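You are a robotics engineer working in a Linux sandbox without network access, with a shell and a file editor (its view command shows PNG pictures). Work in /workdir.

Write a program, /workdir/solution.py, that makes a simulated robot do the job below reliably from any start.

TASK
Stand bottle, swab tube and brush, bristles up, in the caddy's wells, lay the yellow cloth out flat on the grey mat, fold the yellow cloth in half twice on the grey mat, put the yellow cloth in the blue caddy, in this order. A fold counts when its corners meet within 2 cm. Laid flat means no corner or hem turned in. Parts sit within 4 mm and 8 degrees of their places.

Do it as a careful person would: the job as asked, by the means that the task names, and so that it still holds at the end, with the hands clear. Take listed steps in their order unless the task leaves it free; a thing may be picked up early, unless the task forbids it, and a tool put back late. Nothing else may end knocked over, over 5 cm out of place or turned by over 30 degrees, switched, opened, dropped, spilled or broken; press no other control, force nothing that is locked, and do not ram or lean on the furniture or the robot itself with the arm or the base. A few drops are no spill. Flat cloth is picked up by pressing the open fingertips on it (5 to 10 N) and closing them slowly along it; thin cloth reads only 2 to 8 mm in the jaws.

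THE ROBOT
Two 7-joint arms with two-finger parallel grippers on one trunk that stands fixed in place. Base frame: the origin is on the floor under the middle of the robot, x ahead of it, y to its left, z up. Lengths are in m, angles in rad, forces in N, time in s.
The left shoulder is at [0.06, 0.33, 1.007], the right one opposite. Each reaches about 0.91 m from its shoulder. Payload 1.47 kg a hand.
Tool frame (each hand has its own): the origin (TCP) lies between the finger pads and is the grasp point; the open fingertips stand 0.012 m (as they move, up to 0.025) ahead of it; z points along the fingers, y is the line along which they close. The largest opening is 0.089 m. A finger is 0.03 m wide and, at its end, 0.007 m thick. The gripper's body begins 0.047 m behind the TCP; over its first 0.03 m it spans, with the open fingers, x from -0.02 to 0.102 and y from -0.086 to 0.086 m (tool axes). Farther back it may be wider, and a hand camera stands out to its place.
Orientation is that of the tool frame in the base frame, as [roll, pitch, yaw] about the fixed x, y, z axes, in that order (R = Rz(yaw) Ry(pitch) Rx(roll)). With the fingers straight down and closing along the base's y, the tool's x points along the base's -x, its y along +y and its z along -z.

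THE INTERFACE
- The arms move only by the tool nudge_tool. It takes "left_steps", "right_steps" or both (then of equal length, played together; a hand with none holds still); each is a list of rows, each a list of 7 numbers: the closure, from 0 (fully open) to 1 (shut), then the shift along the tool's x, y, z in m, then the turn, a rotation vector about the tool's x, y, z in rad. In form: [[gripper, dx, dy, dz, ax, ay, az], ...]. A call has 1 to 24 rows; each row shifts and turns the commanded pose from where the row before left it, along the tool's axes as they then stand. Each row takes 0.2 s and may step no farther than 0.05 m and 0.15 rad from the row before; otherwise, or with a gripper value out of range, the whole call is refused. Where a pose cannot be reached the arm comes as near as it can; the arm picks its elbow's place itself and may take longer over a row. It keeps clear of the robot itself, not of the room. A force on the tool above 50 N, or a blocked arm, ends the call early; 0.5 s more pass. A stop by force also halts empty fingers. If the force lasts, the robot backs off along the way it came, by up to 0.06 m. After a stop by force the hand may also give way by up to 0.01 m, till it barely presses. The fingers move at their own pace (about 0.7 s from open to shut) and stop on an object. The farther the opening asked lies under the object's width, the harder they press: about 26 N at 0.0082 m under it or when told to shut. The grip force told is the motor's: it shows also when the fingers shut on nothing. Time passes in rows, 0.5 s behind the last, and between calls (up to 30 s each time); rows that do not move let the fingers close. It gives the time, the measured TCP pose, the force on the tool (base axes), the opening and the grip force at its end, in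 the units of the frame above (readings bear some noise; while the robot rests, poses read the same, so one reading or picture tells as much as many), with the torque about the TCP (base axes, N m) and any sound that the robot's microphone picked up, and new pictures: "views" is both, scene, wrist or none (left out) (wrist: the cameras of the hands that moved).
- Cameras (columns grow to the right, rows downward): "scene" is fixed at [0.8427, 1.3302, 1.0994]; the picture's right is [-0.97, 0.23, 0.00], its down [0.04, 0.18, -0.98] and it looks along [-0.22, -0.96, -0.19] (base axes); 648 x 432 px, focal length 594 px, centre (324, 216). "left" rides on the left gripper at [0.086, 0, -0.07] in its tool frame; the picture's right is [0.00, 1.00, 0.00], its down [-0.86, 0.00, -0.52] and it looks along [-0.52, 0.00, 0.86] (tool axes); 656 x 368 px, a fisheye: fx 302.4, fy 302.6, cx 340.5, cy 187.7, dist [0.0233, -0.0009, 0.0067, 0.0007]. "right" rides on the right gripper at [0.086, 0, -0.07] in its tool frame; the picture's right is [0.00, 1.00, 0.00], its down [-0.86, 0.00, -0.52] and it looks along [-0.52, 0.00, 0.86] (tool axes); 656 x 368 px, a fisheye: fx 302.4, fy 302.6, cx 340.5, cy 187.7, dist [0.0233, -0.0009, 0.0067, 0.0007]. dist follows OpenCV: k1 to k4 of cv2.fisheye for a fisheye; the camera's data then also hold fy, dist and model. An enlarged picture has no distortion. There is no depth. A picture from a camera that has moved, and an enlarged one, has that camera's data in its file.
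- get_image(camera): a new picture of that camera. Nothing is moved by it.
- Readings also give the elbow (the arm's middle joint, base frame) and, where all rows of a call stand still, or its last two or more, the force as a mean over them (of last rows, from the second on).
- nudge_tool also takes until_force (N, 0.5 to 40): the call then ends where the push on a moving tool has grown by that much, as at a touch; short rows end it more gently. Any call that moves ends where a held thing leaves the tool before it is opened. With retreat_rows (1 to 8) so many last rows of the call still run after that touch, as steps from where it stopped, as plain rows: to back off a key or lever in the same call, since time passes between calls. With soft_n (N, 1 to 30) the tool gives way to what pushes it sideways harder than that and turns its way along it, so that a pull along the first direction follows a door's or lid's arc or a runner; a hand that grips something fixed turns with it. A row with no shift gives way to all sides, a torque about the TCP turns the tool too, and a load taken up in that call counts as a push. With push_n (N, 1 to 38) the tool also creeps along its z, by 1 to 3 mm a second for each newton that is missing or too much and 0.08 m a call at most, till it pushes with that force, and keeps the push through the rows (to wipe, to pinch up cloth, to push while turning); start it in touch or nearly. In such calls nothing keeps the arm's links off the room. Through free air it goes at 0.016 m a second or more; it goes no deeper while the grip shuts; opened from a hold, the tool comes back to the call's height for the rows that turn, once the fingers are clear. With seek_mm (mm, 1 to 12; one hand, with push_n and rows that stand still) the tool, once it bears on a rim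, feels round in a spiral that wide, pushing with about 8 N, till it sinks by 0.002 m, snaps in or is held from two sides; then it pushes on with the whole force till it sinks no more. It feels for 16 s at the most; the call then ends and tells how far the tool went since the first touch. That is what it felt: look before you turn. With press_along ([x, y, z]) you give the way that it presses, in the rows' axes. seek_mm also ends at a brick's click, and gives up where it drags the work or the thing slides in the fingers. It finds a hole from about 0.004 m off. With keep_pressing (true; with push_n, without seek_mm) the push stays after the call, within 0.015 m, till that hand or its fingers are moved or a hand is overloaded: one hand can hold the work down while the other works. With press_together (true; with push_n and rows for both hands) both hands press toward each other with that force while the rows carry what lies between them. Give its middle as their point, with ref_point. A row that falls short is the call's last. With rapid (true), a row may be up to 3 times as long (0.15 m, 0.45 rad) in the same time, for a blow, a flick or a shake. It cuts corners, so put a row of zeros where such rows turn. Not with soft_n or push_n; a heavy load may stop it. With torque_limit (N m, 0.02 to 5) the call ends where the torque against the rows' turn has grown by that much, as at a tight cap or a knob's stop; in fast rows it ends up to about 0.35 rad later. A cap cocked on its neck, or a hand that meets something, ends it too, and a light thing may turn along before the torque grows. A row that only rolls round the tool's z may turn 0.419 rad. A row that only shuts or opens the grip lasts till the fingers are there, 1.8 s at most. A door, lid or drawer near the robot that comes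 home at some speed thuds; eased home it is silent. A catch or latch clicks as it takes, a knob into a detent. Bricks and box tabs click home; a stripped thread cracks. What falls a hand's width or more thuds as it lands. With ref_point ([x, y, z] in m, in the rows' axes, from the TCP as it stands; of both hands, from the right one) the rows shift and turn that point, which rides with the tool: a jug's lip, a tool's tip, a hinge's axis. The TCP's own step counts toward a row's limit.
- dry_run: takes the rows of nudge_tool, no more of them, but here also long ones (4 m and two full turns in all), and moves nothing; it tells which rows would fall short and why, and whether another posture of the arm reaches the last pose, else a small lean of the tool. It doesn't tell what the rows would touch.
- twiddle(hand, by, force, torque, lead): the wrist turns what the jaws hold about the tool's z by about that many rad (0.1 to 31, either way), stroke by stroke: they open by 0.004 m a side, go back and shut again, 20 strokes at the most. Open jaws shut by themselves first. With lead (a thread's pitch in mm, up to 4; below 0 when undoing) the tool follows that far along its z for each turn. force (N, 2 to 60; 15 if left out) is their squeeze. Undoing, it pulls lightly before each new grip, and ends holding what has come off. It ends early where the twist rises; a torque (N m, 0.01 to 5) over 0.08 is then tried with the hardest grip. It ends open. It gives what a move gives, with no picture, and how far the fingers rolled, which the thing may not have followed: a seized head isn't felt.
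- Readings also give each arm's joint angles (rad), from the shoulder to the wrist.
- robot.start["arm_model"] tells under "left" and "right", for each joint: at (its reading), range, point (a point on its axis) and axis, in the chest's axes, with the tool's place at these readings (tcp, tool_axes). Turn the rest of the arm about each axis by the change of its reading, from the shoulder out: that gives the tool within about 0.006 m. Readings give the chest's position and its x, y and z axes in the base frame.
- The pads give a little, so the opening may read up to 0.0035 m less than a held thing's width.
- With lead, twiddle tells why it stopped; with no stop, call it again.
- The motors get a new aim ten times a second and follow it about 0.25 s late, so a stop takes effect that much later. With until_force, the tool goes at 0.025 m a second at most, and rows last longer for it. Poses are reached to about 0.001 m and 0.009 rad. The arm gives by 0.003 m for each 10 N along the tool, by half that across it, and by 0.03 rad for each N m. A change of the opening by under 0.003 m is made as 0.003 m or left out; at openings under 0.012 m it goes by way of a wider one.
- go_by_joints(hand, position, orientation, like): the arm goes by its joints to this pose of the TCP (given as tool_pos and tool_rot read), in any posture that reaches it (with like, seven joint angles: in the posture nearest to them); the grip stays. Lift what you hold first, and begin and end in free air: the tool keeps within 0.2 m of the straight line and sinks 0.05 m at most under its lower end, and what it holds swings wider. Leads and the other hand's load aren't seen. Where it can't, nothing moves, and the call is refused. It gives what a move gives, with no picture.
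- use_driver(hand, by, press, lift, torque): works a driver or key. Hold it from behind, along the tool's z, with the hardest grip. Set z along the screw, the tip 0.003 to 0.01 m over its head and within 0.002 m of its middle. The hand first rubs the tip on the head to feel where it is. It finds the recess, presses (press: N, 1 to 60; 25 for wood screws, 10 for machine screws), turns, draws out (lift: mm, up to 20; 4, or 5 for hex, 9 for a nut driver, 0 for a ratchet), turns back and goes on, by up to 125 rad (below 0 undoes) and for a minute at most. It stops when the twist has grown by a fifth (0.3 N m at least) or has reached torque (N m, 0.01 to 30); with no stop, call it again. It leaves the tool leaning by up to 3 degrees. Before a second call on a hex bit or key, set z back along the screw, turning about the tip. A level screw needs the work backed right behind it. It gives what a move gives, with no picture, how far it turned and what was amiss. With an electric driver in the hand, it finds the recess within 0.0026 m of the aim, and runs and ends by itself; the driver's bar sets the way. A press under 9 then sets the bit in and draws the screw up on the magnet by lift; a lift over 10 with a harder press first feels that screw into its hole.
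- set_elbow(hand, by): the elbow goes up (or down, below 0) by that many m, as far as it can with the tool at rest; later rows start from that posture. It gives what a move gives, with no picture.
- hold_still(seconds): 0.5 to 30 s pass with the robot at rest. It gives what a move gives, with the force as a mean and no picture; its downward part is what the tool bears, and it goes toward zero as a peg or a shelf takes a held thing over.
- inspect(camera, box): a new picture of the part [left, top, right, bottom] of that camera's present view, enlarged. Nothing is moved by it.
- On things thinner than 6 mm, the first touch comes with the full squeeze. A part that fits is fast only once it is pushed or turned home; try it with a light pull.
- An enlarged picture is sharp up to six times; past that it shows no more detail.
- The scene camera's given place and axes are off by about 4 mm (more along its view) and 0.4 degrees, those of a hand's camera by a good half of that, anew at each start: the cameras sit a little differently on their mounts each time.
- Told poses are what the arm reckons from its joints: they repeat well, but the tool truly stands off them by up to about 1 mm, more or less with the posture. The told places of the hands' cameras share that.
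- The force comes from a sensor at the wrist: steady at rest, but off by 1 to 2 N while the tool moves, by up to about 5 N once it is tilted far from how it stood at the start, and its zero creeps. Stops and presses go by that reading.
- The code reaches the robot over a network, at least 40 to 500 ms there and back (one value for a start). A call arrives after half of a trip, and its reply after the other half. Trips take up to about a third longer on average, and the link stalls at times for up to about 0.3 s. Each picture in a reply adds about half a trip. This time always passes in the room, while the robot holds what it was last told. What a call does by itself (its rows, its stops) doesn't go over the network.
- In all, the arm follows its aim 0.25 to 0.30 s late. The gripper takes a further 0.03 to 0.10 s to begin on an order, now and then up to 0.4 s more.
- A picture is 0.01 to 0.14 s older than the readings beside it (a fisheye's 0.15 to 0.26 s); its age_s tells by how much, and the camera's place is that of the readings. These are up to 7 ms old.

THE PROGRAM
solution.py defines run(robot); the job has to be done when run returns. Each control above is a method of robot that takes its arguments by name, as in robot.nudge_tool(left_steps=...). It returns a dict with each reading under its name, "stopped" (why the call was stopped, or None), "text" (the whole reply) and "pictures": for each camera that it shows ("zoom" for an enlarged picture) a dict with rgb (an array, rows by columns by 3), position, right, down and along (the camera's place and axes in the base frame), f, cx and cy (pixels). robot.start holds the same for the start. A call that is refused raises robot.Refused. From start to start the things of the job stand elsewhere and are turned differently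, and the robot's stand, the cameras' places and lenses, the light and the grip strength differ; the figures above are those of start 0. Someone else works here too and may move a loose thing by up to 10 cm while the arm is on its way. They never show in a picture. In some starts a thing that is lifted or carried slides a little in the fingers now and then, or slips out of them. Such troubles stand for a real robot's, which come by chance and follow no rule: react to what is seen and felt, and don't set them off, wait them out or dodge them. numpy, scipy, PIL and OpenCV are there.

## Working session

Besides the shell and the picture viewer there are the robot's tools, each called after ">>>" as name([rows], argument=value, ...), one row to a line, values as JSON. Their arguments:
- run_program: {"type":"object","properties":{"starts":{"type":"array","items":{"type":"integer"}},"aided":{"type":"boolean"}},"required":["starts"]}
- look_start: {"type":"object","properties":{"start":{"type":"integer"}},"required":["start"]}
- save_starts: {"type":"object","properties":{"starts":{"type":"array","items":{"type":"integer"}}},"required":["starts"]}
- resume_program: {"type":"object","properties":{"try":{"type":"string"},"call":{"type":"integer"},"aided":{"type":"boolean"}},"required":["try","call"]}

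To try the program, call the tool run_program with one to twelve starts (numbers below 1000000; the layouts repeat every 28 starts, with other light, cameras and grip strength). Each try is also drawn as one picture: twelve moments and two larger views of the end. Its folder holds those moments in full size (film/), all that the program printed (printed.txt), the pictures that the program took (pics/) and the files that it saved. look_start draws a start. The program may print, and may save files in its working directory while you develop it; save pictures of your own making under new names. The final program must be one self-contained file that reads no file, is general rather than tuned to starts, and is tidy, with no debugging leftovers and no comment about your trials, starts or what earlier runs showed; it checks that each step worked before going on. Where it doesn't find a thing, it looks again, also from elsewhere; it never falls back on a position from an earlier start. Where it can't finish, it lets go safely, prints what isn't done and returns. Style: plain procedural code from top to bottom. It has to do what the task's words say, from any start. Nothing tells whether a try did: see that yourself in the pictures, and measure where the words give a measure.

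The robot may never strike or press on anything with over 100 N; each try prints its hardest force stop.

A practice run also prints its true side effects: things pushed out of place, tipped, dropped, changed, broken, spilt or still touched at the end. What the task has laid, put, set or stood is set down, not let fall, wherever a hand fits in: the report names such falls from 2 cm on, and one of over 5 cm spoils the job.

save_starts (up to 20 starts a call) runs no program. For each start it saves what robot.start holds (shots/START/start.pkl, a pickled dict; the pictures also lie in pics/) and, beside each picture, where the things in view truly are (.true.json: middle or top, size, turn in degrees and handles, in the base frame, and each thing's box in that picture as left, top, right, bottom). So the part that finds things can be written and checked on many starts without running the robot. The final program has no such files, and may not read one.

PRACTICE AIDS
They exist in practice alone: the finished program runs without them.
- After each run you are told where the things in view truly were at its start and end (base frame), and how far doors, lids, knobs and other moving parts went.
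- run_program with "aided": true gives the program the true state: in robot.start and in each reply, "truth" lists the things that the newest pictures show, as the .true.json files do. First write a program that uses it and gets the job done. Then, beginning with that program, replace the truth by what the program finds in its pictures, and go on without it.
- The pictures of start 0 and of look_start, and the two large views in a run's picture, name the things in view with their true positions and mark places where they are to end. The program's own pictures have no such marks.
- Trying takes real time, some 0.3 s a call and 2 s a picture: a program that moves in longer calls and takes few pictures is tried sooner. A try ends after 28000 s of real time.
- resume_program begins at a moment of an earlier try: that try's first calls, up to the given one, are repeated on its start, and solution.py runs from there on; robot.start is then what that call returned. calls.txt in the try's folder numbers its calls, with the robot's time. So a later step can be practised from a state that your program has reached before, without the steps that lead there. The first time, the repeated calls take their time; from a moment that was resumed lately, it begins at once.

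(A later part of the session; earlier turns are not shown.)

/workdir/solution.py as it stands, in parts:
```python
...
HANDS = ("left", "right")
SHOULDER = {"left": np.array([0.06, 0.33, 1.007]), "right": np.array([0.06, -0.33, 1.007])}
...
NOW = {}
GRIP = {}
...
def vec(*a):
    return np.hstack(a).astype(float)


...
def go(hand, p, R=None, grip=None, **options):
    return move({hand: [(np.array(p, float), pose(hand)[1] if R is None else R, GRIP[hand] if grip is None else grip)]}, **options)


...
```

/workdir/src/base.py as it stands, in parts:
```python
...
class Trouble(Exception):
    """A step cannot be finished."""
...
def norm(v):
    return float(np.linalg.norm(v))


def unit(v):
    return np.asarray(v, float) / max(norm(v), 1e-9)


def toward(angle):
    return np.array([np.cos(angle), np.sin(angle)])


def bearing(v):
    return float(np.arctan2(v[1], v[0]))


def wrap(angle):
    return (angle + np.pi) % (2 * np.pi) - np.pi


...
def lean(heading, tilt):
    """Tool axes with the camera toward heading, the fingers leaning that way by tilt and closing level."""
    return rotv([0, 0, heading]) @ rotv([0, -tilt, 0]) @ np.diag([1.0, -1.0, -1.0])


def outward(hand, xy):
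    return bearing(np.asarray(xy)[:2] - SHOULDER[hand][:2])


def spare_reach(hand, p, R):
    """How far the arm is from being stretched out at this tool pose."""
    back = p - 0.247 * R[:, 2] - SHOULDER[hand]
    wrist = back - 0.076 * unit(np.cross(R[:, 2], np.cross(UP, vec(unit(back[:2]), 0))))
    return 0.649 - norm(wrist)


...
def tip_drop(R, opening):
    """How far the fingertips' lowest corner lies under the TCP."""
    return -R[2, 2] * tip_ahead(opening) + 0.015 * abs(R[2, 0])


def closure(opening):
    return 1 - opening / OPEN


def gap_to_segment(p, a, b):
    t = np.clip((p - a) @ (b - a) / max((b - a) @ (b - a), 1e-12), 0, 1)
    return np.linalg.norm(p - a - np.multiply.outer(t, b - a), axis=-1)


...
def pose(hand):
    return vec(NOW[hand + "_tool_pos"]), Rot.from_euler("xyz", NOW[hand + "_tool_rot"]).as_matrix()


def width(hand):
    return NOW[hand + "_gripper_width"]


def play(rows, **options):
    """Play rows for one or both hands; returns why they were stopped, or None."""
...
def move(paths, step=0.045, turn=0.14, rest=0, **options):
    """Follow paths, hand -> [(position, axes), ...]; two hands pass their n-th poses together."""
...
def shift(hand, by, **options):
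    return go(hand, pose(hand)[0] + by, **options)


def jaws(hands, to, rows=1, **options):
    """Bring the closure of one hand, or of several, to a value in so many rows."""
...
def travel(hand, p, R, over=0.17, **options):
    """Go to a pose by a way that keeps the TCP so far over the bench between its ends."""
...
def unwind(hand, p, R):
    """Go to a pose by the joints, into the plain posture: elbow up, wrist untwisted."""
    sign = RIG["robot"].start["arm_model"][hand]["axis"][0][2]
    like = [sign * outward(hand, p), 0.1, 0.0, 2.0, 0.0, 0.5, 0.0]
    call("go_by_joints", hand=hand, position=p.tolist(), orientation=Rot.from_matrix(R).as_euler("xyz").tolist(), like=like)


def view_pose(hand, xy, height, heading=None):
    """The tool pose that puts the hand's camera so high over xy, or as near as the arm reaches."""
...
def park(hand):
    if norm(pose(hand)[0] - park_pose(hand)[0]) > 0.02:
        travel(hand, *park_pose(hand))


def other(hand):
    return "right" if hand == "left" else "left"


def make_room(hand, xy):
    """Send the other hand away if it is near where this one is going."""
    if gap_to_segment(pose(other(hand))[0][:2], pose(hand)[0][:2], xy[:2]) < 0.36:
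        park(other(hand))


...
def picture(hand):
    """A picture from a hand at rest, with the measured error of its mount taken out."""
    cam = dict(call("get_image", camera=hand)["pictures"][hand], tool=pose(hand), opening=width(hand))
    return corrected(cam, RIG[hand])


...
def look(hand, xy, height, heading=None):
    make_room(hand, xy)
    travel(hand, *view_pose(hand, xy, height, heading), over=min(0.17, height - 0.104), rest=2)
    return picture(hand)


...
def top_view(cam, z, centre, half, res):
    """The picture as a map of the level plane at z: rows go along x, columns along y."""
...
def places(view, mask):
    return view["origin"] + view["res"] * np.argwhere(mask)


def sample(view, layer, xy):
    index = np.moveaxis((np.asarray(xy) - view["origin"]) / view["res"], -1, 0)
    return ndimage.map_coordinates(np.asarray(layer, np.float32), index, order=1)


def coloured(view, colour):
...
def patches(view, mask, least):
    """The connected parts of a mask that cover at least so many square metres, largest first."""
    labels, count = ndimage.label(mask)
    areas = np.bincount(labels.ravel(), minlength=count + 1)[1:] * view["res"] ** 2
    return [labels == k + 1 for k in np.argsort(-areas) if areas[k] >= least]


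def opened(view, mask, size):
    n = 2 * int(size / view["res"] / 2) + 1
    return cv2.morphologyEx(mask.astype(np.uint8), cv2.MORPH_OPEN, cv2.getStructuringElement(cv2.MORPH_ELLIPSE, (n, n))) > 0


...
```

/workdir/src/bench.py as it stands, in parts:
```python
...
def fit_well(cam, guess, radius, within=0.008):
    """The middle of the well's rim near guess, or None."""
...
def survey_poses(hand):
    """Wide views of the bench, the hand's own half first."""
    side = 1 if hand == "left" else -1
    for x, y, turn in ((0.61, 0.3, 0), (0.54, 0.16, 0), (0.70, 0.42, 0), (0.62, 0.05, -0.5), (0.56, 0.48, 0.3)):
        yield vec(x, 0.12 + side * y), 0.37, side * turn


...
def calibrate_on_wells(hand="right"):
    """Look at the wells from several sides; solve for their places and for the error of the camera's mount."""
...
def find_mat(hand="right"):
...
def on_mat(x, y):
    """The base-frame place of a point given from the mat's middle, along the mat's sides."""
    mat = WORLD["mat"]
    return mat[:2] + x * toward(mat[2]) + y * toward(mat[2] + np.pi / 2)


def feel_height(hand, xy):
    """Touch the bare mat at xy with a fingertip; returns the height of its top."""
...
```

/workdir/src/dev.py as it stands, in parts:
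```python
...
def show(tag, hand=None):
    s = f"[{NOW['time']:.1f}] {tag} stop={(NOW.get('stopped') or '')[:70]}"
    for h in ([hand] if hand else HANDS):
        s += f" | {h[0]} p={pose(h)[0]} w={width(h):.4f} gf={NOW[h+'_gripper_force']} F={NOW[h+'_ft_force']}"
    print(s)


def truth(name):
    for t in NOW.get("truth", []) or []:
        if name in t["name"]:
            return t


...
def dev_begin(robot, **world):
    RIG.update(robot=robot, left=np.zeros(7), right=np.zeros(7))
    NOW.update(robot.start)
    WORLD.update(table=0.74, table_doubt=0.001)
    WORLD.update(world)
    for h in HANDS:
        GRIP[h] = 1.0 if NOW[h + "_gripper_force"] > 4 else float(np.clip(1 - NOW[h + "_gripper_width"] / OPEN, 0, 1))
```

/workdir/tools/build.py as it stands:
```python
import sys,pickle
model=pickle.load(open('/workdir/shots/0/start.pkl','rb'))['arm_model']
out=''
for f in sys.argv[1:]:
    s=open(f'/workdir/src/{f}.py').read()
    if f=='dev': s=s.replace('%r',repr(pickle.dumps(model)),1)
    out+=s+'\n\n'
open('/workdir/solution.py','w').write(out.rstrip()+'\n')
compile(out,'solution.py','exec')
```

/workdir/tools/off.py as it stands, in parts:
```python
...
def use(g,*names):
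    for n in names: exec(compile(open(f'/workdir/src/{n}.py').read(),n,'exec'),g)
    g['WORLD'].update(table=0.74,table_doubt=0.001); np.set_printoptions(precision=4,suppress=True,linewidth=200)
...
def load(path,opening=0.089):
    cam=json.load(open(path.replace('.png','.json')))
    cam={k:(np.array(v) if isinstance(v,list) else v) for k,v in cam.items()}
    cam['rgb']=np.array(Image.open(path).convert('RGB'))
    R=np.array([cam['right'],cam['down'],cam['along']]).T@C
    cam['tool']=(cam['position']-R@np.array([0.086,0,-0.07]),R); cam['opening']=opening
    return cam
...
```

View /workdir/out/t.jpg

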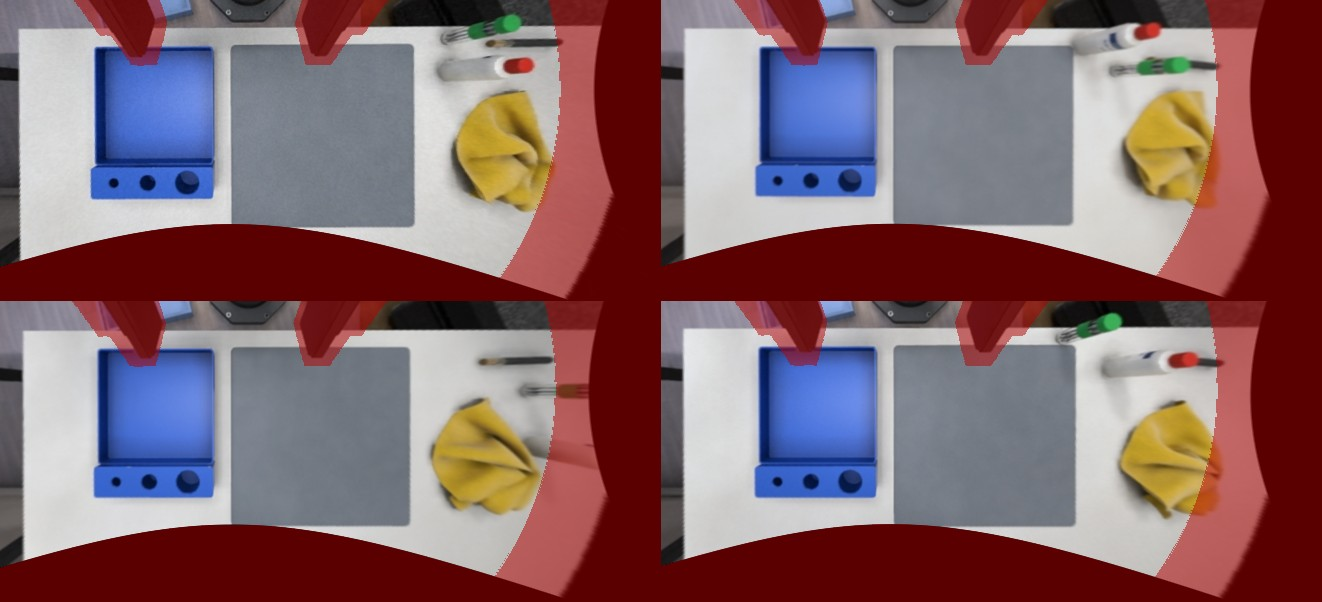

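```bash
cd /workdir; cat > src/items.py <<'E'
# ---------------------------------------------------------------- bottle, swab tube and brush

# All lengths run from the foot. mark: the middle of the coloured part; hold: where the fingers take it.
ITEMS = {
    "bottle": {"well": 0, "radius": 0.02, "length": 0.101, "colour": "red", "mark": 0.093, "mark_radius": 0.0117, "hold": 0.066},
    "swab tube": {"well": 1, "radius": 0.0135, "length": 0.088, "colour": "green", "mark": 0.07, "mark_radius": 0.0135, "hold": 0.066},
    "brush": {"well": 2, "radius": 0.0075, "length": 0.128, "colour": "brown", "mark": 0.118, "mark_radius": 0.0065, "hold": 0.072},
}
HANDLE = 0.094  # the length of the brush's black handle
WELL_DEPTH = 0.037
BACK_TILT = -0.44  # the lean at which a lying thing is taken, to be turned upright


def floor_at(xy):
    """The height of what a thing rests on there: the mat, the tray or the bench."""
    mat = WORLD["mat"]
    if max(abs((xy[:2] - mat[:2]) @ toward(mat[2] + a)) for a in (0, np.pi / 2)) < MAT / 2:
        return WORLD["table"] + 0.002
    return WORLD["table"] + (0.004 if norm(xy[:2] - tray()[0]) < 0.12 else 0.0)


def tray():
    """The middle of the caddy's tray and the direction from there to the wells."""
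    wells = WORLD["wells"][:, :2]
    row = unit(wells[0] - wells[2])
    ahead = vec(row[1], -row[0])
    return wells[1] + 0.0075 * row - TRAY_BACK * ahead, ahead


def standing(foot):
    return {"foot": foot, "axis": UP, "stands": True}


def lying(name, foot, way):
    return {"foot": vec(foot, floor_at(foot) + ITEMS[name]["radius"]), "axis": vec(way, 0), "stands": False}


def middle_of(name, item):
    return (item["foot"] + item["axis"] * ITEMS[name]["length"] / 2)[:2]


def see_brush(cam, centre, half, res):
    view = top_view(cam, floor_at(centre) + 0.0075, centre, half, res)
    val = view["rgb"].max(2)
    size = int(0.035 / res)
    dark = view["seen"] & (val < 0.64 * ndimage.grey_closing(val, (size, size))) & ~coloured(view, "brown")
    brown = coloured(view, "brown")
    for patch in patches(view, opened(view, dark, 0.008), 0.0007):
        points = places(view, patch)
        middle = points.mean(0)
        way = np.linalg.svd(points - middle, full_matrices=False)[2][0]
        along = (points - middle) @ way
        if not 0.075 < np.ptp(along) < 0.14 or len(points) * res ** 2 / np.ptp(along) > 0.03:
            continue
        ends = [(along.min(), 1), (along.max(), -1)]
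        tufts = [sample(view, brown, middle + np.outer(end + sign * np.linspace(0.111, 0.125, 8), way)).mean() for end, sign in ends]
        if max(tufts) > 0.4 and min(tufts) < 0.5 * max(tufts):
            end, sign = ends[int(np.argmax(tufts))]
            return lying("brush", middle + end * way, sign * way)
    return None


def see_mark(cam, name, centre, half, res, foot_z):
    """Where the coloured part of a standing thing is and how wide it looks, as a share of its true width."""
    spec = ITEMS[name]
    view = top_view(cam, foot_z + spec["mark"], centre, half, res)
    found = patches(view, opened(view, coloured(view, spec["colour"]), 0.003), 0.6 * spec["mark_radius"] ** 2)
    if not found:
        return None, 0
    first = places(view, found[0]).mean(0)
    mask = np.any([m for m in found if norm(places(view, m).mean(0) - first) < 0.05], 0)
    top = (cam["position"][2] - foot_z - spec["length"]) / (cam["position"][2] - view["z"])
    return places(view, mask).mean(0), ndimage.distance_transform_edt(ndimage.binary_fill_holes(mask)).max() * res * top / spec["mark_radius"]


def see_fallen(cam, name, centre):
    """A bottle or tube that lies on its side: the coloured part gives its place, the outline its direction."""
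    spec = ITEMS[name]
    view = top_view(cam, floor_at(centre) + spec["radius"], centre, 0.16, 0.0007)
    found = patches(view, opened(view, coloured(view, spec["colour"]), 0.003), 0.00012)
    if not found:
        return None
    marks = [places(view, m).mean(0) for m in found[:2]]
    if name == "swab tube" and len(marks) == 2:
        way = unit(marks[1] - marks[0])
        return lying(name, marks[1] - 0.082 * way, way)
    shade = cv2.GaussianBlur(np.log(view["rgb"].mean(2) + 0.03), (0, 0), 1)
    s = np.linspace(0.008, spec["mark"] - 0.025, 20)[:, None]
    scores = []
    angles = np.linspace(0, 2 * np.pi, 180, endpoint=False)
    for a in angles:
        line, side = marks[0] + (s - spec["mark"]) * toward(a), toward(a + np.pi / 2)
        steps = [sample(view, shade, line + k * (spec["radius"] + 0.002) * side) - sample(view, shade, line + k * (spec["radius"] - 0.002) * side)
                 for k in (-1, 1)]
        scores.append(sum(np.sqrt(np.median(np.abs(step))) for step in steps))
    way = toward(angles[np.argmax(ndimage.gaussian_filter1d(scores, 1.5, mode="wrap"))])
    return lying(name, marks[0] - spec["mark"] * way, way)


def glimpse(cam, name):
    """A thing's rough pose from a wide view, or None."""
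    if name == "brush":
        return see_brush(cam, *BENCH, 0.0015)
    xy, _ = see_mark(cam, name, *BENCH, 0.0015, WORLD["table"])
    return None if xy is None else standing(vec(xy, floor_at(xy)))


def note_obstacles(cam):
    """Remember what stands about in this view, as (x, y, radius, top) posts."""
    for name in ITEMS:
        item = glimpse(cam, name)
        if item is not None and name not in WORLD["done"]:
            WORLD["things"][name] = item
    view = top_view(cam, WORLD["table"] + 0.01, *BENCH, 0.012)
    cloth = patches(view, coloured(view, "yellow"), 0.004)
    if cloth:
        depth = ndimage.distance_transform_edt(cloth[0])[cloth[0]] * view["res"]
        WORLD["heap"] = np.column_stack([places(view, cloth[0]), np.full(len(depth), 0.006), WORLD["table"] + np.minimum(0.06, 1.5 * depth)])


def obstacles(name):
    posts = [np.array([[0, 0, 0, 0.0]]), WORLD["heap"]]
    for key, item in WORLD["things"].items():
        spec = ITEMS[key]
        for s in [] if key == name else np.linspace(0, spec["length"], 1 if item["stands"] else 9):
            top = item["foot"][2] + (spec["length"] if item["stands"] else spec["radius"])
            posts.append([vec((item["foot"] + s * item["axis"])[:2], spec["radius"], top)])
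    middle, ahead = tray()
    side = ahead[::-1] * [-1, 1]
    for t in np.linspace(-1, 1, 15):
        for a, b in ((t, -1), (t, 1), (-1, t), (1, t), (1.25, t), (1.5, t)):
            posts.append([vec(middle + 0.106 * (a * ahead + b * side), 0.004, WORLD["table"] + BLOCK)])
    return np.vstack(posts)


def clearance(p, R, opening, posts):
    """The least gap between the open hand and the posts."""
    half = opening / 2
    body = [[x, side * y, z] for side in (-1, 1) for x in (-0.015, 0, 0.015)
            for y, z in ((half, 0.024), (half + 0.008, 0.024), (half + 0.012, 0), (half + 0.025, -0.025), (half + 0.042, -0.047))]
    body += [[x, y, -0.047] for x in (0.03, 0.065, 0.102) for y in (-0.02, 0.02)] + [[-0.04, y, -0.09] for y in (-0.05, 0, 0.05)]
    points = p + np.array(body) @ R.T
    beside = np.linalg.norm(points[:, None, :2] - posts[:, :2], axis=2) - posts[:, 2]
    return float(np.maximum(beside, points[:, None, 2] - posts[:, 3]).min())


def grip_pose(name, item, heading, tilt):
    spec, R = ITEMS[name], lean(heading, tilt)
    spot = item["foot"] + spec["hold"] * item["axis"]
    if item["stands"]:
        return spot - 0.006 * R[:, 2], R
    low = floor_at(spot) + max(0.0012, spec["radius"] - 0.012)
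    return vec((spot - 0.02 * R[:, 2])[:2], low + tip_drop(R, 2 * spec["radius"])), R


def choose_grip(hand, name, item, upright):
    """The best way for a hand to take a thing, as (heading, tilt), or None. upright: it is to go into its well."""
    spec, out = ITEMS[name], outward(hand, item["foot"])
    if item["stands"]:
        turns = np.linspace(-0.7, 0.7, 5) if upright else np.linspace(-1.6, 1.6, 17)
        ways = [(out + t, tilt) for t in turns for tilt in ([LOOK_TILT] if upright else [LOOK_TILT, 0.25, 0, 0.8])]
    elif upright:
        ways = [(bearing(item["axis"]), BACK_TILT)] if abs(wrap(bearing(item["axis"]) - out)) < 1.0 else []
    else:
        ways = [(bearing(item["axis"]) + k * np.pi, tilt) for k in (0, 1) for tilt in (0, 0.3, 0.6)]
    posts, best = obstacles(name), (-np.inf, None)
    for heading, tilt in ways:
        p, R = grip_pose(name, item, heading, tilt)
        room = clearance(p, R, 2 * spec["radius"] + 0.024, posts)
        turn = abs(wrap(heading - out))
        score = min(room, 0.02) - 0.002 * turn * (1 + 2 * tilt) - 0.002 * abs(tilt - (LOOK_TILT if item["stands"] else 0))
        if min(spare_reach(hand, p, R), spare_reach(hand, p + 0.05 * UP, R)) > 0.008 and turn < 2.5 and score > best[0]:
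            best = (score, (heading, tilt))
    return best[1]


def look_at_item(hand, name, item):
    """Look down on a thing from close by till it is under the camera; None if it is not there."""
    spec = ITEMS[name]
    xy = middle_of(name, item)
    for _ in range(4):
        cam = look(hand, xy, 0.27)
        below = cam["position"][:2]
        if name == "brush":
            item = see_brush(cam, xy, 0.2, 0.0006)
        else:
            at, size = see_mark(cam, name, xy, 0.16, 0.0005, floor_at(xy))
            if at is None:
                return None
            item = standing(vec(at, floor_at(at))) if size > 0.85 else see_fallen(cam, name, at)
            if size > 1.2:
                item["foot"][2] = WORLD["table"] + BLOCK
        if item is None:
            return None
        moved, xy = norm(middle_of(name, item) - xy), middle_of(name, item)
        if norm(xy - below) < 0.025 or moved < 0.004:
            WORLD["things"][name] = item
            return item
    return None


def worker_for(xy):
    return min(HANDS, key=lambda h: norm(xy - SHOULDER[h][:2]) - (0.08 if h == "right" else 0))


def find_item(name):
    """Look for a thing where it was last known, then all over the bench."""
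    item = WORLD["things"].pop(name, None)
    views = [(hand, *v) for pair in zip(*map(survey_poses, HANDS)) for hand, v in zip(HANDS, pair)]
    for view in [None, *views]:
        if view is not None:
            note_obstacles(look(*view))
            item = WORLD["things"].pop(name, None)
        if item is not None:
            item = look_at_item(worker_for(middle_of(name, item)), name, item)
            if item is not None:
                return item
    raise Trouble(f"the {name} was not found")


def holds(hand, name):
    return abs(width(hand) - 2 * ITEMS[name]["radius"] + 0.001) < 0.005


def take(hand, name, item, heading, tilt):
    """Grip a thing and lift it a little; returns its foot and axis in the tool frame, or None."""
    spec = ITEMS[name]
    p, R = grip_pose(name, item, heading, tilt)
    make_room(hand, p)
    GRIP[hand] = closure(2 * spec["radius"] + 0.024)
    rise = spec["length"] - spec["hold"] + 0.04 if item["stands"] else 2 * spec["radius"] + 0.025
    travel(hand, p + rise * UP, R, over=0.15, rest=2)
    cam = picture(hand)
    if item["stands"]:
        at, _ = see_mark(cam, name, item["foot"], 0.05, 0.0005, item["foot"][2])
        there = at is not None and norm(at - item["foot"][:2]) < 0.009
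    else:
        view = top_view(cam, item["foot"][2], item["foot"] + spec["mark"] * item["axis"], 0.006, 0.0005)
        there = coloured(view, spec["colour"]).mean() > 0.2
    if not there:
        print('not there', item)  # DEV
        return None
    if go(hand, p, R, step=0.01, until_force=5) and pose(hand)[0][2] > p[2] + 0.004:
        show('bumped', hand)  # DEV
        shift(hand, rise * UP)
        return None
    go(hand, p, R)
    jaws(hand, closure(2 * spec["radius"] + 0.003), rows=2)
    jaws(hand, 1.0, rows=2)
    p, R = pose(hand)
    show('gripped', hand)  # DEV
    if not holds(hand, name):
        let_go(hand, name)
        return None
    shift(hand, 0.012 * UP)
    return (item["foot"] - p) @ R * [1, 0, 1], unit(item["axis"] @ R * [1, 0, 1])


def let_go(hand, name):
    jaws(hand, closure(2 * ITEMS[name]["radius"] + 0.018), rows=3)
    R = pose(hand)[1]
    if R[2, 2] > -0.6:
        shift(hand, -0.05 * R[:, 2], step=0.02)
    shift(hand, 0.08 * UP, step=0.03)


def carry(hand, name, held, foot, R):
    """Take a held thing to where its foot is at foot, just clear of what is on the way; False if it got lost."""
    spec = ITEMS[name]
    p0, R0 = pose(hand)
    p1 = foot - R @ held[0]
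    posts = obstacles(name)
    near = gap_to_segment(posts[:, :2], p0[:2], p1[:2]) - posts[:, 2] < (0.075 if abs((R0 @ held[1])[2]) > 0.9 else 0.11)
    clear = max([WORLD["table"] + 0.002, *posts[near, 3]]) + 0.015
    hang = max(-(T @ held[0])[2] + (spec["radius"] if abs((T @ held[1])[2]) < 0.9 else 0) for T in (R0, R))
    z = max(clear + max(hang, 0.03), p1[2], p0[2])
    make_room(hand, p1)
    move({hand: [(vec(p0[:2], z), R0), (vec(p1[:2], z), R), (p1, R)]}, step=0.03, turn=0.1, rest=2)
    show('carried', hand)  # DEV
    if holds(hand, name) and not NOW["stopped"]:
        return True
    WORLD["things"][name] = standing(vec(pose(hand)[0][:2], WORLD["table"]))
    if holds(hand, name):
        return carry_failed(hand, name)
    shift(hand, 0.06 * UP)
    return False


def carry_failed(hand, name):
    """Set a held thing down where it is, after its way was blocked."""
    shift(hand, -0.16 * UP, step=0.005, until_force=4)
    let_go(hand, name)
    return False


def hand_over_place(name):
    """A free spot on the mat that both hands reach with ease."""
    posts = obstacles(name)
    spots = [on_mat(x, y) for x in (-0.11, -0.08) for y in (-0.09, -0.05, 0.0, -0.12)]
    return max(spots, key=lambda xy: min(0.09, (np.linalg.norm(posts[:, :2] - xy, axis=1) - posts[:, 2]).min()))


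def pass_on(hand, name, item, way):
    """Move a thing to the mat, standing or lying so that the right hand can take it for its well."""
    spec, xy = ITEMS[name], hand_over_place(name)
    held = take(hand, name, item, *way)
    if held is None:
        return
    if item["stands"]:
        R = lean(outward(hand, xy), way[1])
        there = standing(vec(xy, floor_at(xy)))
    else:
        aim = outward("right", xy) - 0.45
        R = lean(way[0] + aim - bearing(item["axis"]), way[1])
        there = lying(name, xy - (spec["hold"] - 0.01) * toward(aim), toward(aim))
    if carry(hand, name, held, there["foot"] + 0.012 * UP, R):
        shift(hand, -0.018 * UP, step=0.004, until_force=3)
        show('set down', hand)  # DEV
        let_go(hand, name)
        WORLD["things"][name] = there


def refresh_wells(cam, k):
    """Measure the wells anew from a view of well k; False if that one is not where it was."""
    found = fit_well(cam, WORLD["wells"][k], WELL_RADIUS[k])
    print('well', k, WORLD["wells"][k], found)  # DEV
    if found is not None and norm(found - WORLD["wells"][k]) > 0.002:
        WORLD["wells"] += found - WORLD["wells"][k]
    return found is not None


def stand_in_well(name, item, way):
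    hand, spec = "right", ITEMS[name]
    held = take(hand, name, item, *way)
    if held is None:
        return
    k = spec["well"]
    heading = outward(hand, WORLD["wells"][k])
    R = lean(heading, way[1] + (0 if item["stands"] else np.pi / 2))
    back = vec(-(0.045 if item["stands"] else 0.07) * toward(heading), 0.02)
    if not item["stands"]:
        back[:2] += 0.025 * toward(heading - np.pi / 2)
    if not carry(hand, name, held, WORLD["wells"][k] + back, R):
        return
    if not refresh_wells(picture(hand), k):
        put_back(hand, name, item, held, way)
        WORLD["wells"] = None
        return
    over = WORLD["wells"][k] - R @ held[0]
    go(hand, over + 0.02 * UP, R, step=0.02, rest=1)
    go(hand, over + 0.012 * UP, R, step=0.02, rest=1)
    bottom = over - (WELL_DEPTH + 0.005) * UP
    go(hand, bottom, R, step=0.004, until_force=4)
    show(f'in depth {over[2] - pose(hand)[0][2]:.4f}', hand)  # DEV
    if over[2] - pose(hand)[0][2] < WELL_DEPTH - 0.012 and holds(hand, name):
        play({hand: [[1, 0, 0, 0, 0, 0, 0]] * 4}, push_n=8, seek_mm=5, press_along=(-UP @ R).tolist())
        show(f'sought depth {over[2] - pose(hand)[0][2]:.4f}', hand); print(NOW['text'][-300:])  # DEV
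    if over[2] - pose(hand)[0][2] < 0.015 and holds(hand, name):
        shift(hand, 0.03 * UP)
        put_back(hand, name, item, held, way)
        return
    let_go(hand, name)
    WORLD["things"][name] = standing(WORLD["wells"][k] - WELL_DEPTH * UP)


def put_back(hand, name, item, held, way):
    """Return a held thing to where it was taken, for a fresh grip."""
    if carry(hand, name, held, item["foot"] + 0.02 * UP, lean(*way)):
        shift(hand, -0.04 * UP, step=0.004, until_force=3)
        let_go(hand, name)
        WORLD["things"][name] = item


def in_well(name):
    """Look whether a thing stands in its well, top up and all the way down."""
    spec = ITEMS[name]
    foot = WORLD["wells"][spec["well"]] - WELL_DEPTH * UP
    cam = look("right", foot, 0.29)
    at, size = see_mark(cam, name, foot, 0.04, 0.0004, foot[2])
    print('in well?', name, at, size, foot)  # DEV
    return at is not None and norm(at - foot[:2]) < 0.009 and 0.75 < size < (1.5 if name == "brush" else 1.15)


def put_away(name):
    for _ in range(9):
        if WORLD["wells"] is None:
            calibrate_on_wells()
        item = find_item(name)
        print(name, item, truth(name.split()[-1]))  # DEV
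        way = choose_grip("right", name, item, True)
        settled = floor_at(item["foot"] + [0, 0.03, 0]) == floor_at(item["foot"] - [0, 0.03, 0])
        if way is not None and settled and worker_for(middle_of(name, item)) == "right":
            stand_in_well(name, item, way)
            last = WORLD["things"].get(name)
            if WORLD["wells"] is not None and last is not None and norm((last["foot"] - WORLD["wells"][ITEMS[name]["well"]])[:2]) < 0.03 and in_well(name):
                WORLD["done"].append(name)
                return
            continue
        hand = worker_for(middle_of(name, item))
        for hand in (hand, other(hand)):
            way = choose_grip(hand, name, item, False)
            if way is not None:
                pass_on(hand, name, item, way)
                break
        else:
            raise Trouble(f"the {name} is out of reach")
    raise Trouble(f"the {name} did not go into its well")


def get_ready():
    """Bring the arms into their plain posture and measure the bench, the mat and the caddy."""
    for hand in HANDS:
        unwind(hand, *view_pose(hand, *next(survey_poses(hand))))
    find_mat()
    WORLD["table"] = feel_height("right", on_mat(-0.11, -0.11)) - 0.002
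    WORLD["table_doubt"] = 0.0005
    print('table', WORLD["table"], WORLD["mat"])  # DEV
    calibrate_on_wells()
    note_obstacles(look("left", *next(survey_poses("left"))))
E
cat > src/e5.py <<'E'
def run(robot):
    dev_begin(robot, done=[], things={}, heap=np.zeros((0,4)))
    t0=_tm.time()
    get_ready()
    print(WORLD['things'])
    for name in ITEMS:
        put_away(name); show('done '+name); print(_tm.time()-t0)
    park('right'); park('left')
E
python3 tools/build.py base bench items dev e5
python3 - <<'E'
import sys,time; sys.path.insert(0,'/workdir/tools')
from off import *
use(globals(),'base','bench','items')
WORLD.update(mat=np.array([0.71,0.08,0]),wells=np.array([[0.783,-0.178,0.78],[0.783,-0.2475,0.78],[0.783,-0.3075,0.78]]))
for s in (10,25,4,2):
    fs=sorted(glob.glob(f'/workdir/runs/007_start{s}/pics/*_left.png'))[1:]
    cam=load(fs[0]); t=time.time()
    print(s,[(n,None if (g:=glimpse(cam,n)) is None else middle_of(n,g)) for n in ITEMS],time.time()-t)
    for f,n in zip(fs[1:],ITEMS):
        c=load(f); xy=c['position'][:2]
        if n=='brush': g=see_brush(c,xy,0.2,0.0006); print('  ',g,middle_of(n,g))
        else: print('  ',see_mark(c,n,xy,0.16,0.0005,0.74))
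E
```

```text
10 [('bottle', array([0.5851, 0.3242])), ('swab tube', array([0.5165, 0.3211])), ('brush', array([0.5309, 0.4635]))] 0.23992586135864258
   (array([0.5852, 0.3255]), np.float64(0.9033897584780359))
   (array([0.5199, 0.3246]), np.float64(0.934297080036524))
   {'foot': array([0.5299, 0.5294, 0.7475]), 'axis': array([ 0.0112, -0.9999,  0.    ]), 'stands': False} [0.5306 0.4654]
25 [('bottle', None), ('swab tube', array([0.5789, 0.3399])), ('brush', array([0.5659, 0.4671]))] 0.15641522407531738
   (array([0.5308, 0.2834]), np.float64(0.9033897584780359))
   (array([0.5794, 0.3439]), np.float64(0.9322335663819027))
   {'foot': array([0.5723, 0.5314, 0.7475]), 'axis': array([-0.101 , -0.9949,  0.    ]), 'stands': False} [0.5658 0.4678]
4 [('bottle', array([0.7287, 0.5078])), ('swab tube', array([0.6183, 0.4994])), ('brush', array([0.5574, 0.4666]))] 0.18612408638000488
   (array([0.7275, 0.5065]), np.float64(0.9141799393368584))
   (array([0.6178, 0.4951]), np.float64(0.9470613918690354))
   {'foot': array([0.5558, 0.5307, 0.7475]), 'axis': array([ 0.0262, -0.9997,  0.    ]), 'stands': False} [0.5575 0.4667]
2 [('bottle', array([0.5743, 0.33  ])), ('swab tube', array([0.5168, 0.2209])), ('brush', array([0.5623, 0.467 ]))] 0.18073368072509766
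   (array([0.5746, 0.3303]), np.float64(0.8884209513438996))
   (array([0.5155, 0.2324]), np.float64(0.9276007109262313))
   {'foot': array([0.5673, 0.5309, 0.7475]), 'axis': array([-0.0879, -0.9961,  0.    ]), 'stands': False} [0.5617 0.4672]
```

```bash
cd /workdir; sed -i 's/"mark_radius": 0.0117/"mark_radius": 0.0106/; s/"mark": 0.07, "mark_radius": 0.0135/"mark": 0.07, "mark_radius": 0.0127/; s/if size > 0.85 else/if size > 0.82 else/' src/items.py; python3 tools/build.py base bench items dev e5
```

```text
(no output)
```

>>> run_program(starts=[10,25,4,0], aided=true)

```text
start 10: the program crashed; ended at 269 s after 133 calls; force stops 0; side effects: none; picture: runs/008_start10/film.png
truly, at the start (base frame, m): flux cleaner bottle middle [0.585, 0.326, 0.79], turned -139.0 degrees; swab tube middle [0.52, 0.325, 0.784], turned -142.0 degrees; flux brush middle [0.531, 0.466, 0.747], turned -180.0 degrees; yellow cloth middle [0.758, 0.416, 0.758], its own corners [[0.783, 0.445, 0.743], [0.829, 0.37, 0.741], [0.82, 0.353, 0.776], [0.625, 0.468, 0.741]], 31% lying open; grey mat top [0.71, 0.08, 0.742], turned -90.0 degrees; blue caddy top [0.647, -0.24, 0.744], turned -90.0 degrees; blue caddy middle [0.675, -0.24, 0.76], turned -90.0 degrees
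truly, at the end (base frame, m): flux cleaner bottle middle [0.782, -0.179, 0.794], turned 171.0 degrees; swab tube middle [0.782, -0.249, 0.788], turned 163.0 degrees; flux brush middle [0.599, 0.018, 0.75], turned -90.0 degrees; yellow cloth middle [0.758, 0.416, 0.758], its own corners [[0.783, 0.445, 0.743], [0.829, 0.37, 0.741], [0.82, 0.353, 0.776], [0.625, 0.468, 0.741]], 31% lying open; grey mat top [0.71, 0.08, 0.742], turned -90.0 degrees; blue caddy top [0.647, -0.24, 0.744], turned -90.0 degrees; blue caddy middle [0.675, -0.24, 0.76], turned -90.0 degrees
': True} {'name': 'swab tube', 'centre': [0.52, 0.325, 0.784], 'size': [0.027, 0.027, 0.088], 'yaw': -142.0, 'tilt': 0, 'foot_top_z': [0.74, 0.828]}
[120.0] gripped stop= | l p=[0.5168 0.3246 0.8109] w=0.0259 gf=24.8 F=[0.2, 0.1, -1.0]
[127.8] carried stop= | l p=[ 0.5989 -0.0059  0.8243] w=0.0259 gf=24.0 F=[-0.1, -0.2, -1.7]
[129.6] set down stop=stopped in row 5 (left hand): the force on the tool changed by as much | l p=[ 0.5993 -0.0056  0.8126] w=0.0255 gf=24.7 F=[0.2, 0.3, -1.0]
swab tube {'foot': array([ 0.6005, -0.0068,  0.7422]), 'axis': array([0., 0., 1.]), 'stands': True} {'name': 'swab tube', 'centre': [0.601, -0.008, 0.786], 'size': [0.027, 0.027, 0.088], 'yaw': -173.0, 'tilt': 0, 'foot_top_z': [0.742, 0.83]}
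[152.3] gripped stop= | r p=[ 0.598  -0.0079  0.8132] w=0.0259 gf=25.1 F=[0.6, -1.0, -0.2]
[158.0] carried stop= | r p=[ 0.7355 -0.2523  0.8719] w=0.0259 gf=24.8 F=[0.7, -0.7, -0.4]
well 1 [ 0.7819 -0.2477  0.7802] [ 0.7814 -0.2471  0.7802]
[165.7] in depth 0.0359 stop=stopped in row 14 (right hand): the force on the tool changed by as mu | r p=[ 0.7792 -0.247   0.8153] w=0.0259 gf=24.9 F=[0.3, -1.1, 0.1]
in well? swab tube [ 0.7814 -0.2481] 1.0007908840258257 [ 0.7819 -0.2477  0.7432]
[171.2] done swab tube stop= | l p=[0.4987 0.4991 0.9981] w=0.0448 gf=0.0 F=[-0.5, 0.0, -1.8] | r p=[ 0.7454 -0.2524  0.9253] w=0.0448 gf=0.1 F=[0.7, -1.0, -0.5]
170.02605843544006
brush {'foot': array([0.5306, 0.53  , 0.7477]), 'axis': array([ 0.0104, -0.9999,  0.    ]), 'stands': False} {'name': 'flux brush', 'centre': [0.531, 0.466, 0.747], 'size': [0.015, 0.015, 0.128], 'yaw': -180.0, 'tilt': 90, 'foot_top_z': [0.738, 0.757]}
[185.9] gripped stop= | l p=[0.5315 0.4587 0.7661] w=0.0147 gf=24.4 F=[-0.3, -0.3, -0.1]
[195.1] carried stop= | l p=[0.6069 0.0194 0.8252] w=0.0143 gf=25.1 F=[-0.3, -0.5, 0.0]
[197.9] set down stop= | l p=[0.607  0.018  0.8075] w=0.0143 gf=24.8 F=[-0.2, 0.0, -0.1]
Traceback (most recent call last):
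  File "solution.py", line 930, in run
    put_away(name); show('done '+name); print(_tm.time()-t0)
    ~~~~~~~~^^^^^^
  File "solution.py", line 858, in put_away
    item = find_item(name)
  File "solution.py", line 688, in find_item
    raise Trouble(f"the {name} was not found")
<run_path>.Trouble: the brush was not found

start 25: the program crashed; ended at 227 s after 135 calls; force stops 0; side effects: none; picture: runs/008_start25/film.png
truly, at the start (base frame, m): flux cleaner bottle middle [0.532, 0.28, 0.791], turned 68.0 degrees; swab tube middle [0.58, 0.344, 0.784], turned 62.0 degrees; flux brush middle [0.567, 0.467, 0.747], turned 174.0 degrees; yellow cloth middle [0.749, 0.443, 0.756], its own corners [[0.778, 0.458, 0.743], [0.824, 0.393, 0.749], [0.794, 0.364, 0.777], [0.623, 0.519, 0.741]], 33% lying open; grey mat top [0.71, 0.08, 0.742], turned -90.0 degrees; blue caddy top [0.647, -0.24, 0.744], turned -90.0 degrees; blue caddy middle [0.675, -0.24, 0.76], turned -90.0 degrees
truly, at the end (base frame, m): flux cleaner bottle middle [0.784, -0.178, 0.794], turned 10.0 degrees; swab tube middle [0.783, -0.248, 0.788], turned -8.0 degrees; flux brush middle [0.567, 0.467, 0.747], turned 174.0 degrees; yellow cloth middle [0.749, 0.443, 0.756], its own corners [[0.778, 0.458, 0.743], [0.824, 0.393, 0.749], [0.794, 0.364, 0.777], [0.623, 0.519, 0.741]], 33% lying open; grey mat top [0.71, 0.08, 0.742], turned -90.0 degrees; blue caddy top [0.647, -0.24, 0.744], turned -90.0 degrees; blue caddy middle [0.675, -0.24, 0.76], turned -90.0 degrees
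axis': array([0., 0., 1.]), 'stands': True} {'name': 'swab tube', 'centre': [0.58, 0.344, 0.784], 'size': [0.027, 0.027, 0.088], 'yaw': 62.0, 'tilt': 0, 'foot_top_z': [0.74, 0.828]}
[118.6] gripped stop= | l p=[0.5771 0.3439 0.8115] w=0.0258 gf=28.2 F=[0.1, 0.0, 0.1]
[126.9] carried stop= | l p=[ 0.5982 -0.0055  0.8263] w=0.0258 gf=27.5 F=[-0.2, -0.3, -0.2]
[128.7] set down stop=stopped in row 5 (left hand): the force on the tool changed by as much | l p=[ 0.5985 -0.0051  0.8132] w=0.0258 gf=28.1 F=[-0.3, -0.3, 0.1]
swab tube {'foot': array([ 0.6028, -0.0063,  0.7424]), 'axis': array([0., 0., 1.]), 'stands': True} {'name': 'swab tube', 'centre': [0.602, -0.007, 0.786], 'size': [0.027, 0.027, 0.088], 'yaw': 29.0, 'tilt': 0, 'foot_top_z': [0.742, 0.83]}
[149.1] gripped stop= | r p=[ 0.6003 -0.0074  0.8132] w=0.0258 gf=27.7 F=[0.5, 0.5, -0.8]
[152.3] carried stop=stopped in row 8 (right hand): the held thing left the tool; the comma | r p=[ 0.6492 -0.0954  0.9309] w=0.0000 gf=20.7 F=[0.8, -0.2, -0.8]
swab tube {'foot': array([ 0.6224, -0.0447,  0.7424]), 'axis': array([0., 0., 1.]), 'stands': True} {'name': 'swab tube', 'centre': [0.621, -0.045, 0.786], 'size': [0.027, 0.027, 0.088], 'yaw': 13.0, 'tilt': 0, 'foot_top_z': [0.742, 0.83]}
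[167.1] gripped stop= | r p=[ 0.62   -0.046   0.8139] w=0.0252 gf=27.3 F=[0.3, 0.2, -0.8]
[172.1] carried stop= | r p=[ 0.7369 -0.2523  0.8725] w=0.0252 gf=27.4 F=[0.5, 0.2, -1.0]
well 1 [ 0.7835 -0.2479  0.7804] [ 0.7838 -0.2483  0.7804]
[179.0] in depth 0.0360 stop=stopped in row 14 (right hand): the force on the tool changed by as mu | r p=[ 0.7813 -0.2486  0.8159] w=0.0252 gf=27.5 F=[0.3, -0.1, -0.1]
in well? swab tube [ 0.7833 -0.2473] 0.9962709707708401 [ 0.7835 -0.2479  0.7434]
[183.8] done swab tube stop= | l p=[0.5009 0.4999 1.0024] w=0.0449 gf=0.0 F=[0.0, -0.1, 0.0] | r p=[ 0.7474 -0.2529  0.9269] w=0.0452 gf=0.0 F=[0.5, 0.5, -0.5]
196.81282663345337
Traceback (most recent call last):
  File "solution.py", line 930, in run
    put_away(name); show('done '+name); print(_tm.time()-t0)
    ~~~~~~~~^^^^^^
  File "solution.py", line 858, in put_away
    item = find_item(name)
  File "solution.py", line 688, in find_item
    raise Trouble(f"the {name} was not found")
<run_path>.Trouble: the brush was not found

start 4: the program crashed; ended at 218 s after 136 calls; force stops 0; side effects: none; picture: runs/008_start4/film.png
truly, at the start (base frame, m): flux cleaner bottle middle [0.729, 0.504, 0.79], turned -151.0 degrees; swab tube middle [0.619, 0.492, 0.784], turned -99.0 degrees; flux brush middle [0.56, 0.463, 0.747], turned -179.0 degrees; yellow cloth middle [0.768, 0.396, 0.759], its own corners [[0.775, 0.434, 0.741], [0.858, 0.356, 0.741], [0.829, 0.346, 0.753], [0.631, 0.418, 0.741]], 32% lying open; grey mat top [0.71, 0.08, 0.742], turned -90.0 degrees; blue caddy top [0.647, -0.24, 0.744], turned -90.0 degrees; blue caddy middle [0.675, -0.24, 0.76], turned -90.0 degrees
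truly, at the end (base frame, m): flux cleaner bottle middle [0.784, -0.178, 0.794], turned -170.0 degrees; swab tube middle [0.783, -0.248, 0.788], turned -171.0 degrees; flux brush middle [0.603, 0.017, 0.75], turned -90.0 degrees; yellow cloth middle [0.768, 0.396, 0.759], its own corners [[0.775, 0.434, 0.741], [0.858, 0.356, 0.741], [0.829, 0.346, 0.753], [0.631, 0.418, 0.741]], 32% lying open; grey mat top [0.71, 0.08, 0.742], turned -90.0 degrees; blue caddy top [0.647, -0.24, 0.744], turned -90.0 degrees; blue caddy middle [0.675, -0.24, 0.76], turned -90.0 degrees
tands': True} {'name': 'swab tube', 'centre': [0.619, 0.492, 0.784], 'size': [0.027, 0.027, 0.088], 'yaw': -99.0, 'tilt': 0, 'foot_top_z': [0.74, 0.828]}
[97.1] gripped stop= | l p=[0.6139 0.493  0.8113] w=0.0260 gf=20.7 F=[-1.4, -0.5, 0.2]
[106.2] carried stop= | l p=[ 0.5973 -0.0066  0.8236] w=0.0260 gf=20.6 F=[-1.6, -0.1, 0.3]
[107.7] set down stop=stopped in row 5 (left hand): the force on the tool changed by as much | l p=[ 0.5979 -0.0061  0.8135] w=0.0260 gf=20.8 F=[-1.8, -0.1, 0.8]
swab tube {'foot': array([ 0.6034, -0.0092,  0.742 ]), 'axis': array([0., 0., 1.]), 'stands': True} {'name': 'swab tube', 'centre': [0.602, -0.009, 0.786], 'size': [0.027, 0.027, 0.088], 'yaw': -147.0, 'tilt': 0, 'foot_top_z': [0.742, 0.83]}
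[126.7] gripped stop= | r p=[ 0.6016 -0.011   0.8141] w=0.0260 gf=20.9 F=[0.0, 0.1, -0.1]
[131.8] carried stop= | r p=[ 0.7364 -0.2542  0.8717] w=0.0260 gf=21.1 F=[0.2, -0.3, -0.2]
well 1 [ 0.7837 -0.2487  0.78  ] [ 0.7839 -0.249   0.78  ]
[137.9] in depth 0.0362 stop=stopped in row 14 (right hand): the force on the tool changed by as mu | r p=[ 0.7827 -0.2486  0.8159] w=0.0260 gf=20.5 F=[0.1, -0.2, 0.5]
in well? swab tube [ 0.7844 -0.2483] 1.004213600128452 [ 0.7837 -0.2487  0.743 ]
[142.1] done swab tube stop= | l p=[0.4994 0.4982 0.9999] w=0.0447 gf=0.0 F=[-1.6, -0.2, -0.2] | r p=[ 0.7469 -0.2528  0.9255] w=0.0451 gf=0.1 F=[0.1, 0.1, 0.0]
145.49266815185547
brush {'foot': array([0.5549, 0.5302, 0.7475]), 'axis': array([ 0.0279, -0.9996,  0.    ]), 'stands': False} {'name': 'flux brush', 'centre': [0.56, 0.463, 0.747], 'size': [0.015, 0.015, 0.128], 'yaw': -179.0, 'tilt': 90, 'foot_top_z': [0.738, 0.757]}
[154.0] gripped stop= | l p=[0.557  0.458  0.7663] w=0.0145 gf=20.5 F=[-0.4, 0.2, -0.1]
[162.7] carried stop= | l p=[0.607  0.0167 0.8448] w=0.0145 gf=20.4 F=[-0.6, 0.3, -0.4]
[164.2] set down stop= | l p=[0.6077 0.0182 0.827 ] w=0.0145 gf=20.6 F=[-0.4, 0.1, -0.1]
Traceback (most recent call last):
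  File "solution.py", line 930, in run
    put_away(name); show('done '+name); print(_tm.time()-t0)
    ~~~~~~~~^^^^^^
  File "solution.py", line 858, in put_away
    item = find_item(name)
  File "solution.py", line 688, in find_item
    raise Trouble(f"the {name} was not found")
<run_path>.Trouble: the brush was not found

start 0: the program crashed; ended at 218 s after 135 calls; force stops 0; side effects: none; picture: runs/008_start0/film.png
truly, at the start (base frame, m): flux cleaner bottle middle [0.562, 0.318, 0.79], turned -102.0 degrees; swab tube middle [0.628, 0.515, 0.784], turned -175.0 degrees; flux brush middle [0.564, 0.432, 0.747], turned 179.0 degrees; yellow cloth middle [0.785, 0.421, 0.758], its own corners [[0.817, 0.442, 0.745], [0.848, 0.362, 0.761], [0.834, 0.355, 0.769], [0.673, 0.517, 0.741]], 29% lying open; grey mat top [0.71, 0.08, 0.742], turned -90.0 degrees; blue caddy top [0.647, -0.24, 0.744], turned -90.0 degrees
truly, at the end (base frame, m): flux cleaner bottle middle [0.783, -0.18, 0.794], turned -152.0 degrees; swab tube middle [0.784, -0.248, 0.788], turned 110.0 degrees; flux brush middle [0.595, 0.016, 0.75], turned -91.0 degrees; yellow cloth middle [0.785, 0.421, 0.758], its own corners [[0.817, 0.442, 0.745], [0.848, 0.362, 0.761], [0.834, 0.355, 0.769], [0.673, 0.517, 0.741]], 29% lying open; grey mat top [0.71, 0.08, 0.742], turned -90.0 degrees; blue caddy top [0.647, -0.24, 0.744], turned -90.0 degrees; blue caddy middle [0.675, -0.241, 0.76], turned -90.0 degrees
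tands': True} {'name': 'swab tube', 'centre': [0.628, 0.515, 0.784], 'size': [0.027, 0.027, 0.088], 'yaw': -175.0, 'tilt': 0, 'foot_top_z': [0.74, 0.828]}
[98.1] gripped stop= | l p=[0.6258 0.5146 0.8108] w=0.0255 gf=25.6 F=[0.1, 0.0, -0.2]
[106.5] carried stop= | l p=[ 0.5911 -0.004   0.8268] w=0.0253 gf=25.5 F=[0.1, 0.0, -0.2]
[108.3] set down stop=stopped in row 5 (left hand): the force on the tool changed by as much | l p=[ 0.5911 -0.0041  0.8128] w=0.0253 gf=25.6 F=[0.0, 0.1, -0.2]
swab tube {'foot': array([ 0.5935, -0.0062,  0.7422]), 'axis': array([0., 0., 1.]), 'stands': True} {'name': 'swab tube', 'centre': [0.594, -0.007, 0.786], 'size': [0.027, 0.027, 0.088], 'yaw': 134.0, 'tilt': 0, 'foot_top_z': [0.742, 0.83]}
[126.7] gripped stop= | r p=[ 0.5914 -0.0077  0.8134] w=0.0255 gf=25.6 F=[-0.4, -0.1, -0.2]
[131.8] carried stop= | r p=[ 0.7359 -0.2533  0.8726] w=0.0255 gf=25.6 F=[-0.3, -0.2, -0.3]
well 1 [ 0.7831 -0.2474  0.7802] [ 0.7832 -0.2486  0.7802]
[138.2] in depth 0.0361 stop=stopped in row 14 (right hand): the force on the tool changed by as mu | r p=[ 0.7808 -0.2479  0.8153] w=0.0253 gf=26.0 F=[-0.1, -0.1, 0.4]
in well? swab tube [ 0.784  -0.2472] 0.9891834977697609 [ 0.7831 -0.2474  0.7432]
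[142.6] done swab tube stop= | l p=[0.5018 0.4997 0.9998] w=0.0452 gf=0.1 F=[0.2, -0.2, -0.3] | r p=[ 0.7466 -0.2516  0.9266] w=0.0452 gf=0.1 F=[-0.1, -0.3, -0.8]
153.23814392089844
brush {'foot': array([0.5664, 0.4973, 0.7477]), 'axis': array([-0.0216, -0.9998,  0.    ]), 'stands': False} {'name': 'flux brush', 'centre': [0.564, 0.432, 0.747], 'size': [0.015, 0.015, 0.128], 'yaw': 179.0, 'tilt': 90, 'foot_top_z': [0.738, 0.757]}
[154.6] gripped stop= | l p=[0.5647 0.4255 0.7666] w=0.0147 gf=25.4 F=[0.3, 0.3, 0.1]
[163.1] carried stop= | l p=[0.6043 0.0204 0.8103] w=0.0145 gf=24.8 F=[-0.2, 0.2, -0.2]
[165.6] set down stop= | l p=[0.6039 0.0181 0.7926] w=0.0145 gf=25.3 F=[0.1, 0.5, 0.0]
Traceback (most recent call last):
  File "solution.py", line 930, in run
    put_away(name); show('done '+name); print(_tm.time()-t0)
    ~~~~~~~~^^^^^^
  File "solution.py", line 858, in put_away
    item = find_item(name)
  File "solution.py", line 688, in find_item
    raise Trouble(f"the {name} was not found")
<run_path>.Trouble: the brush was not found
```

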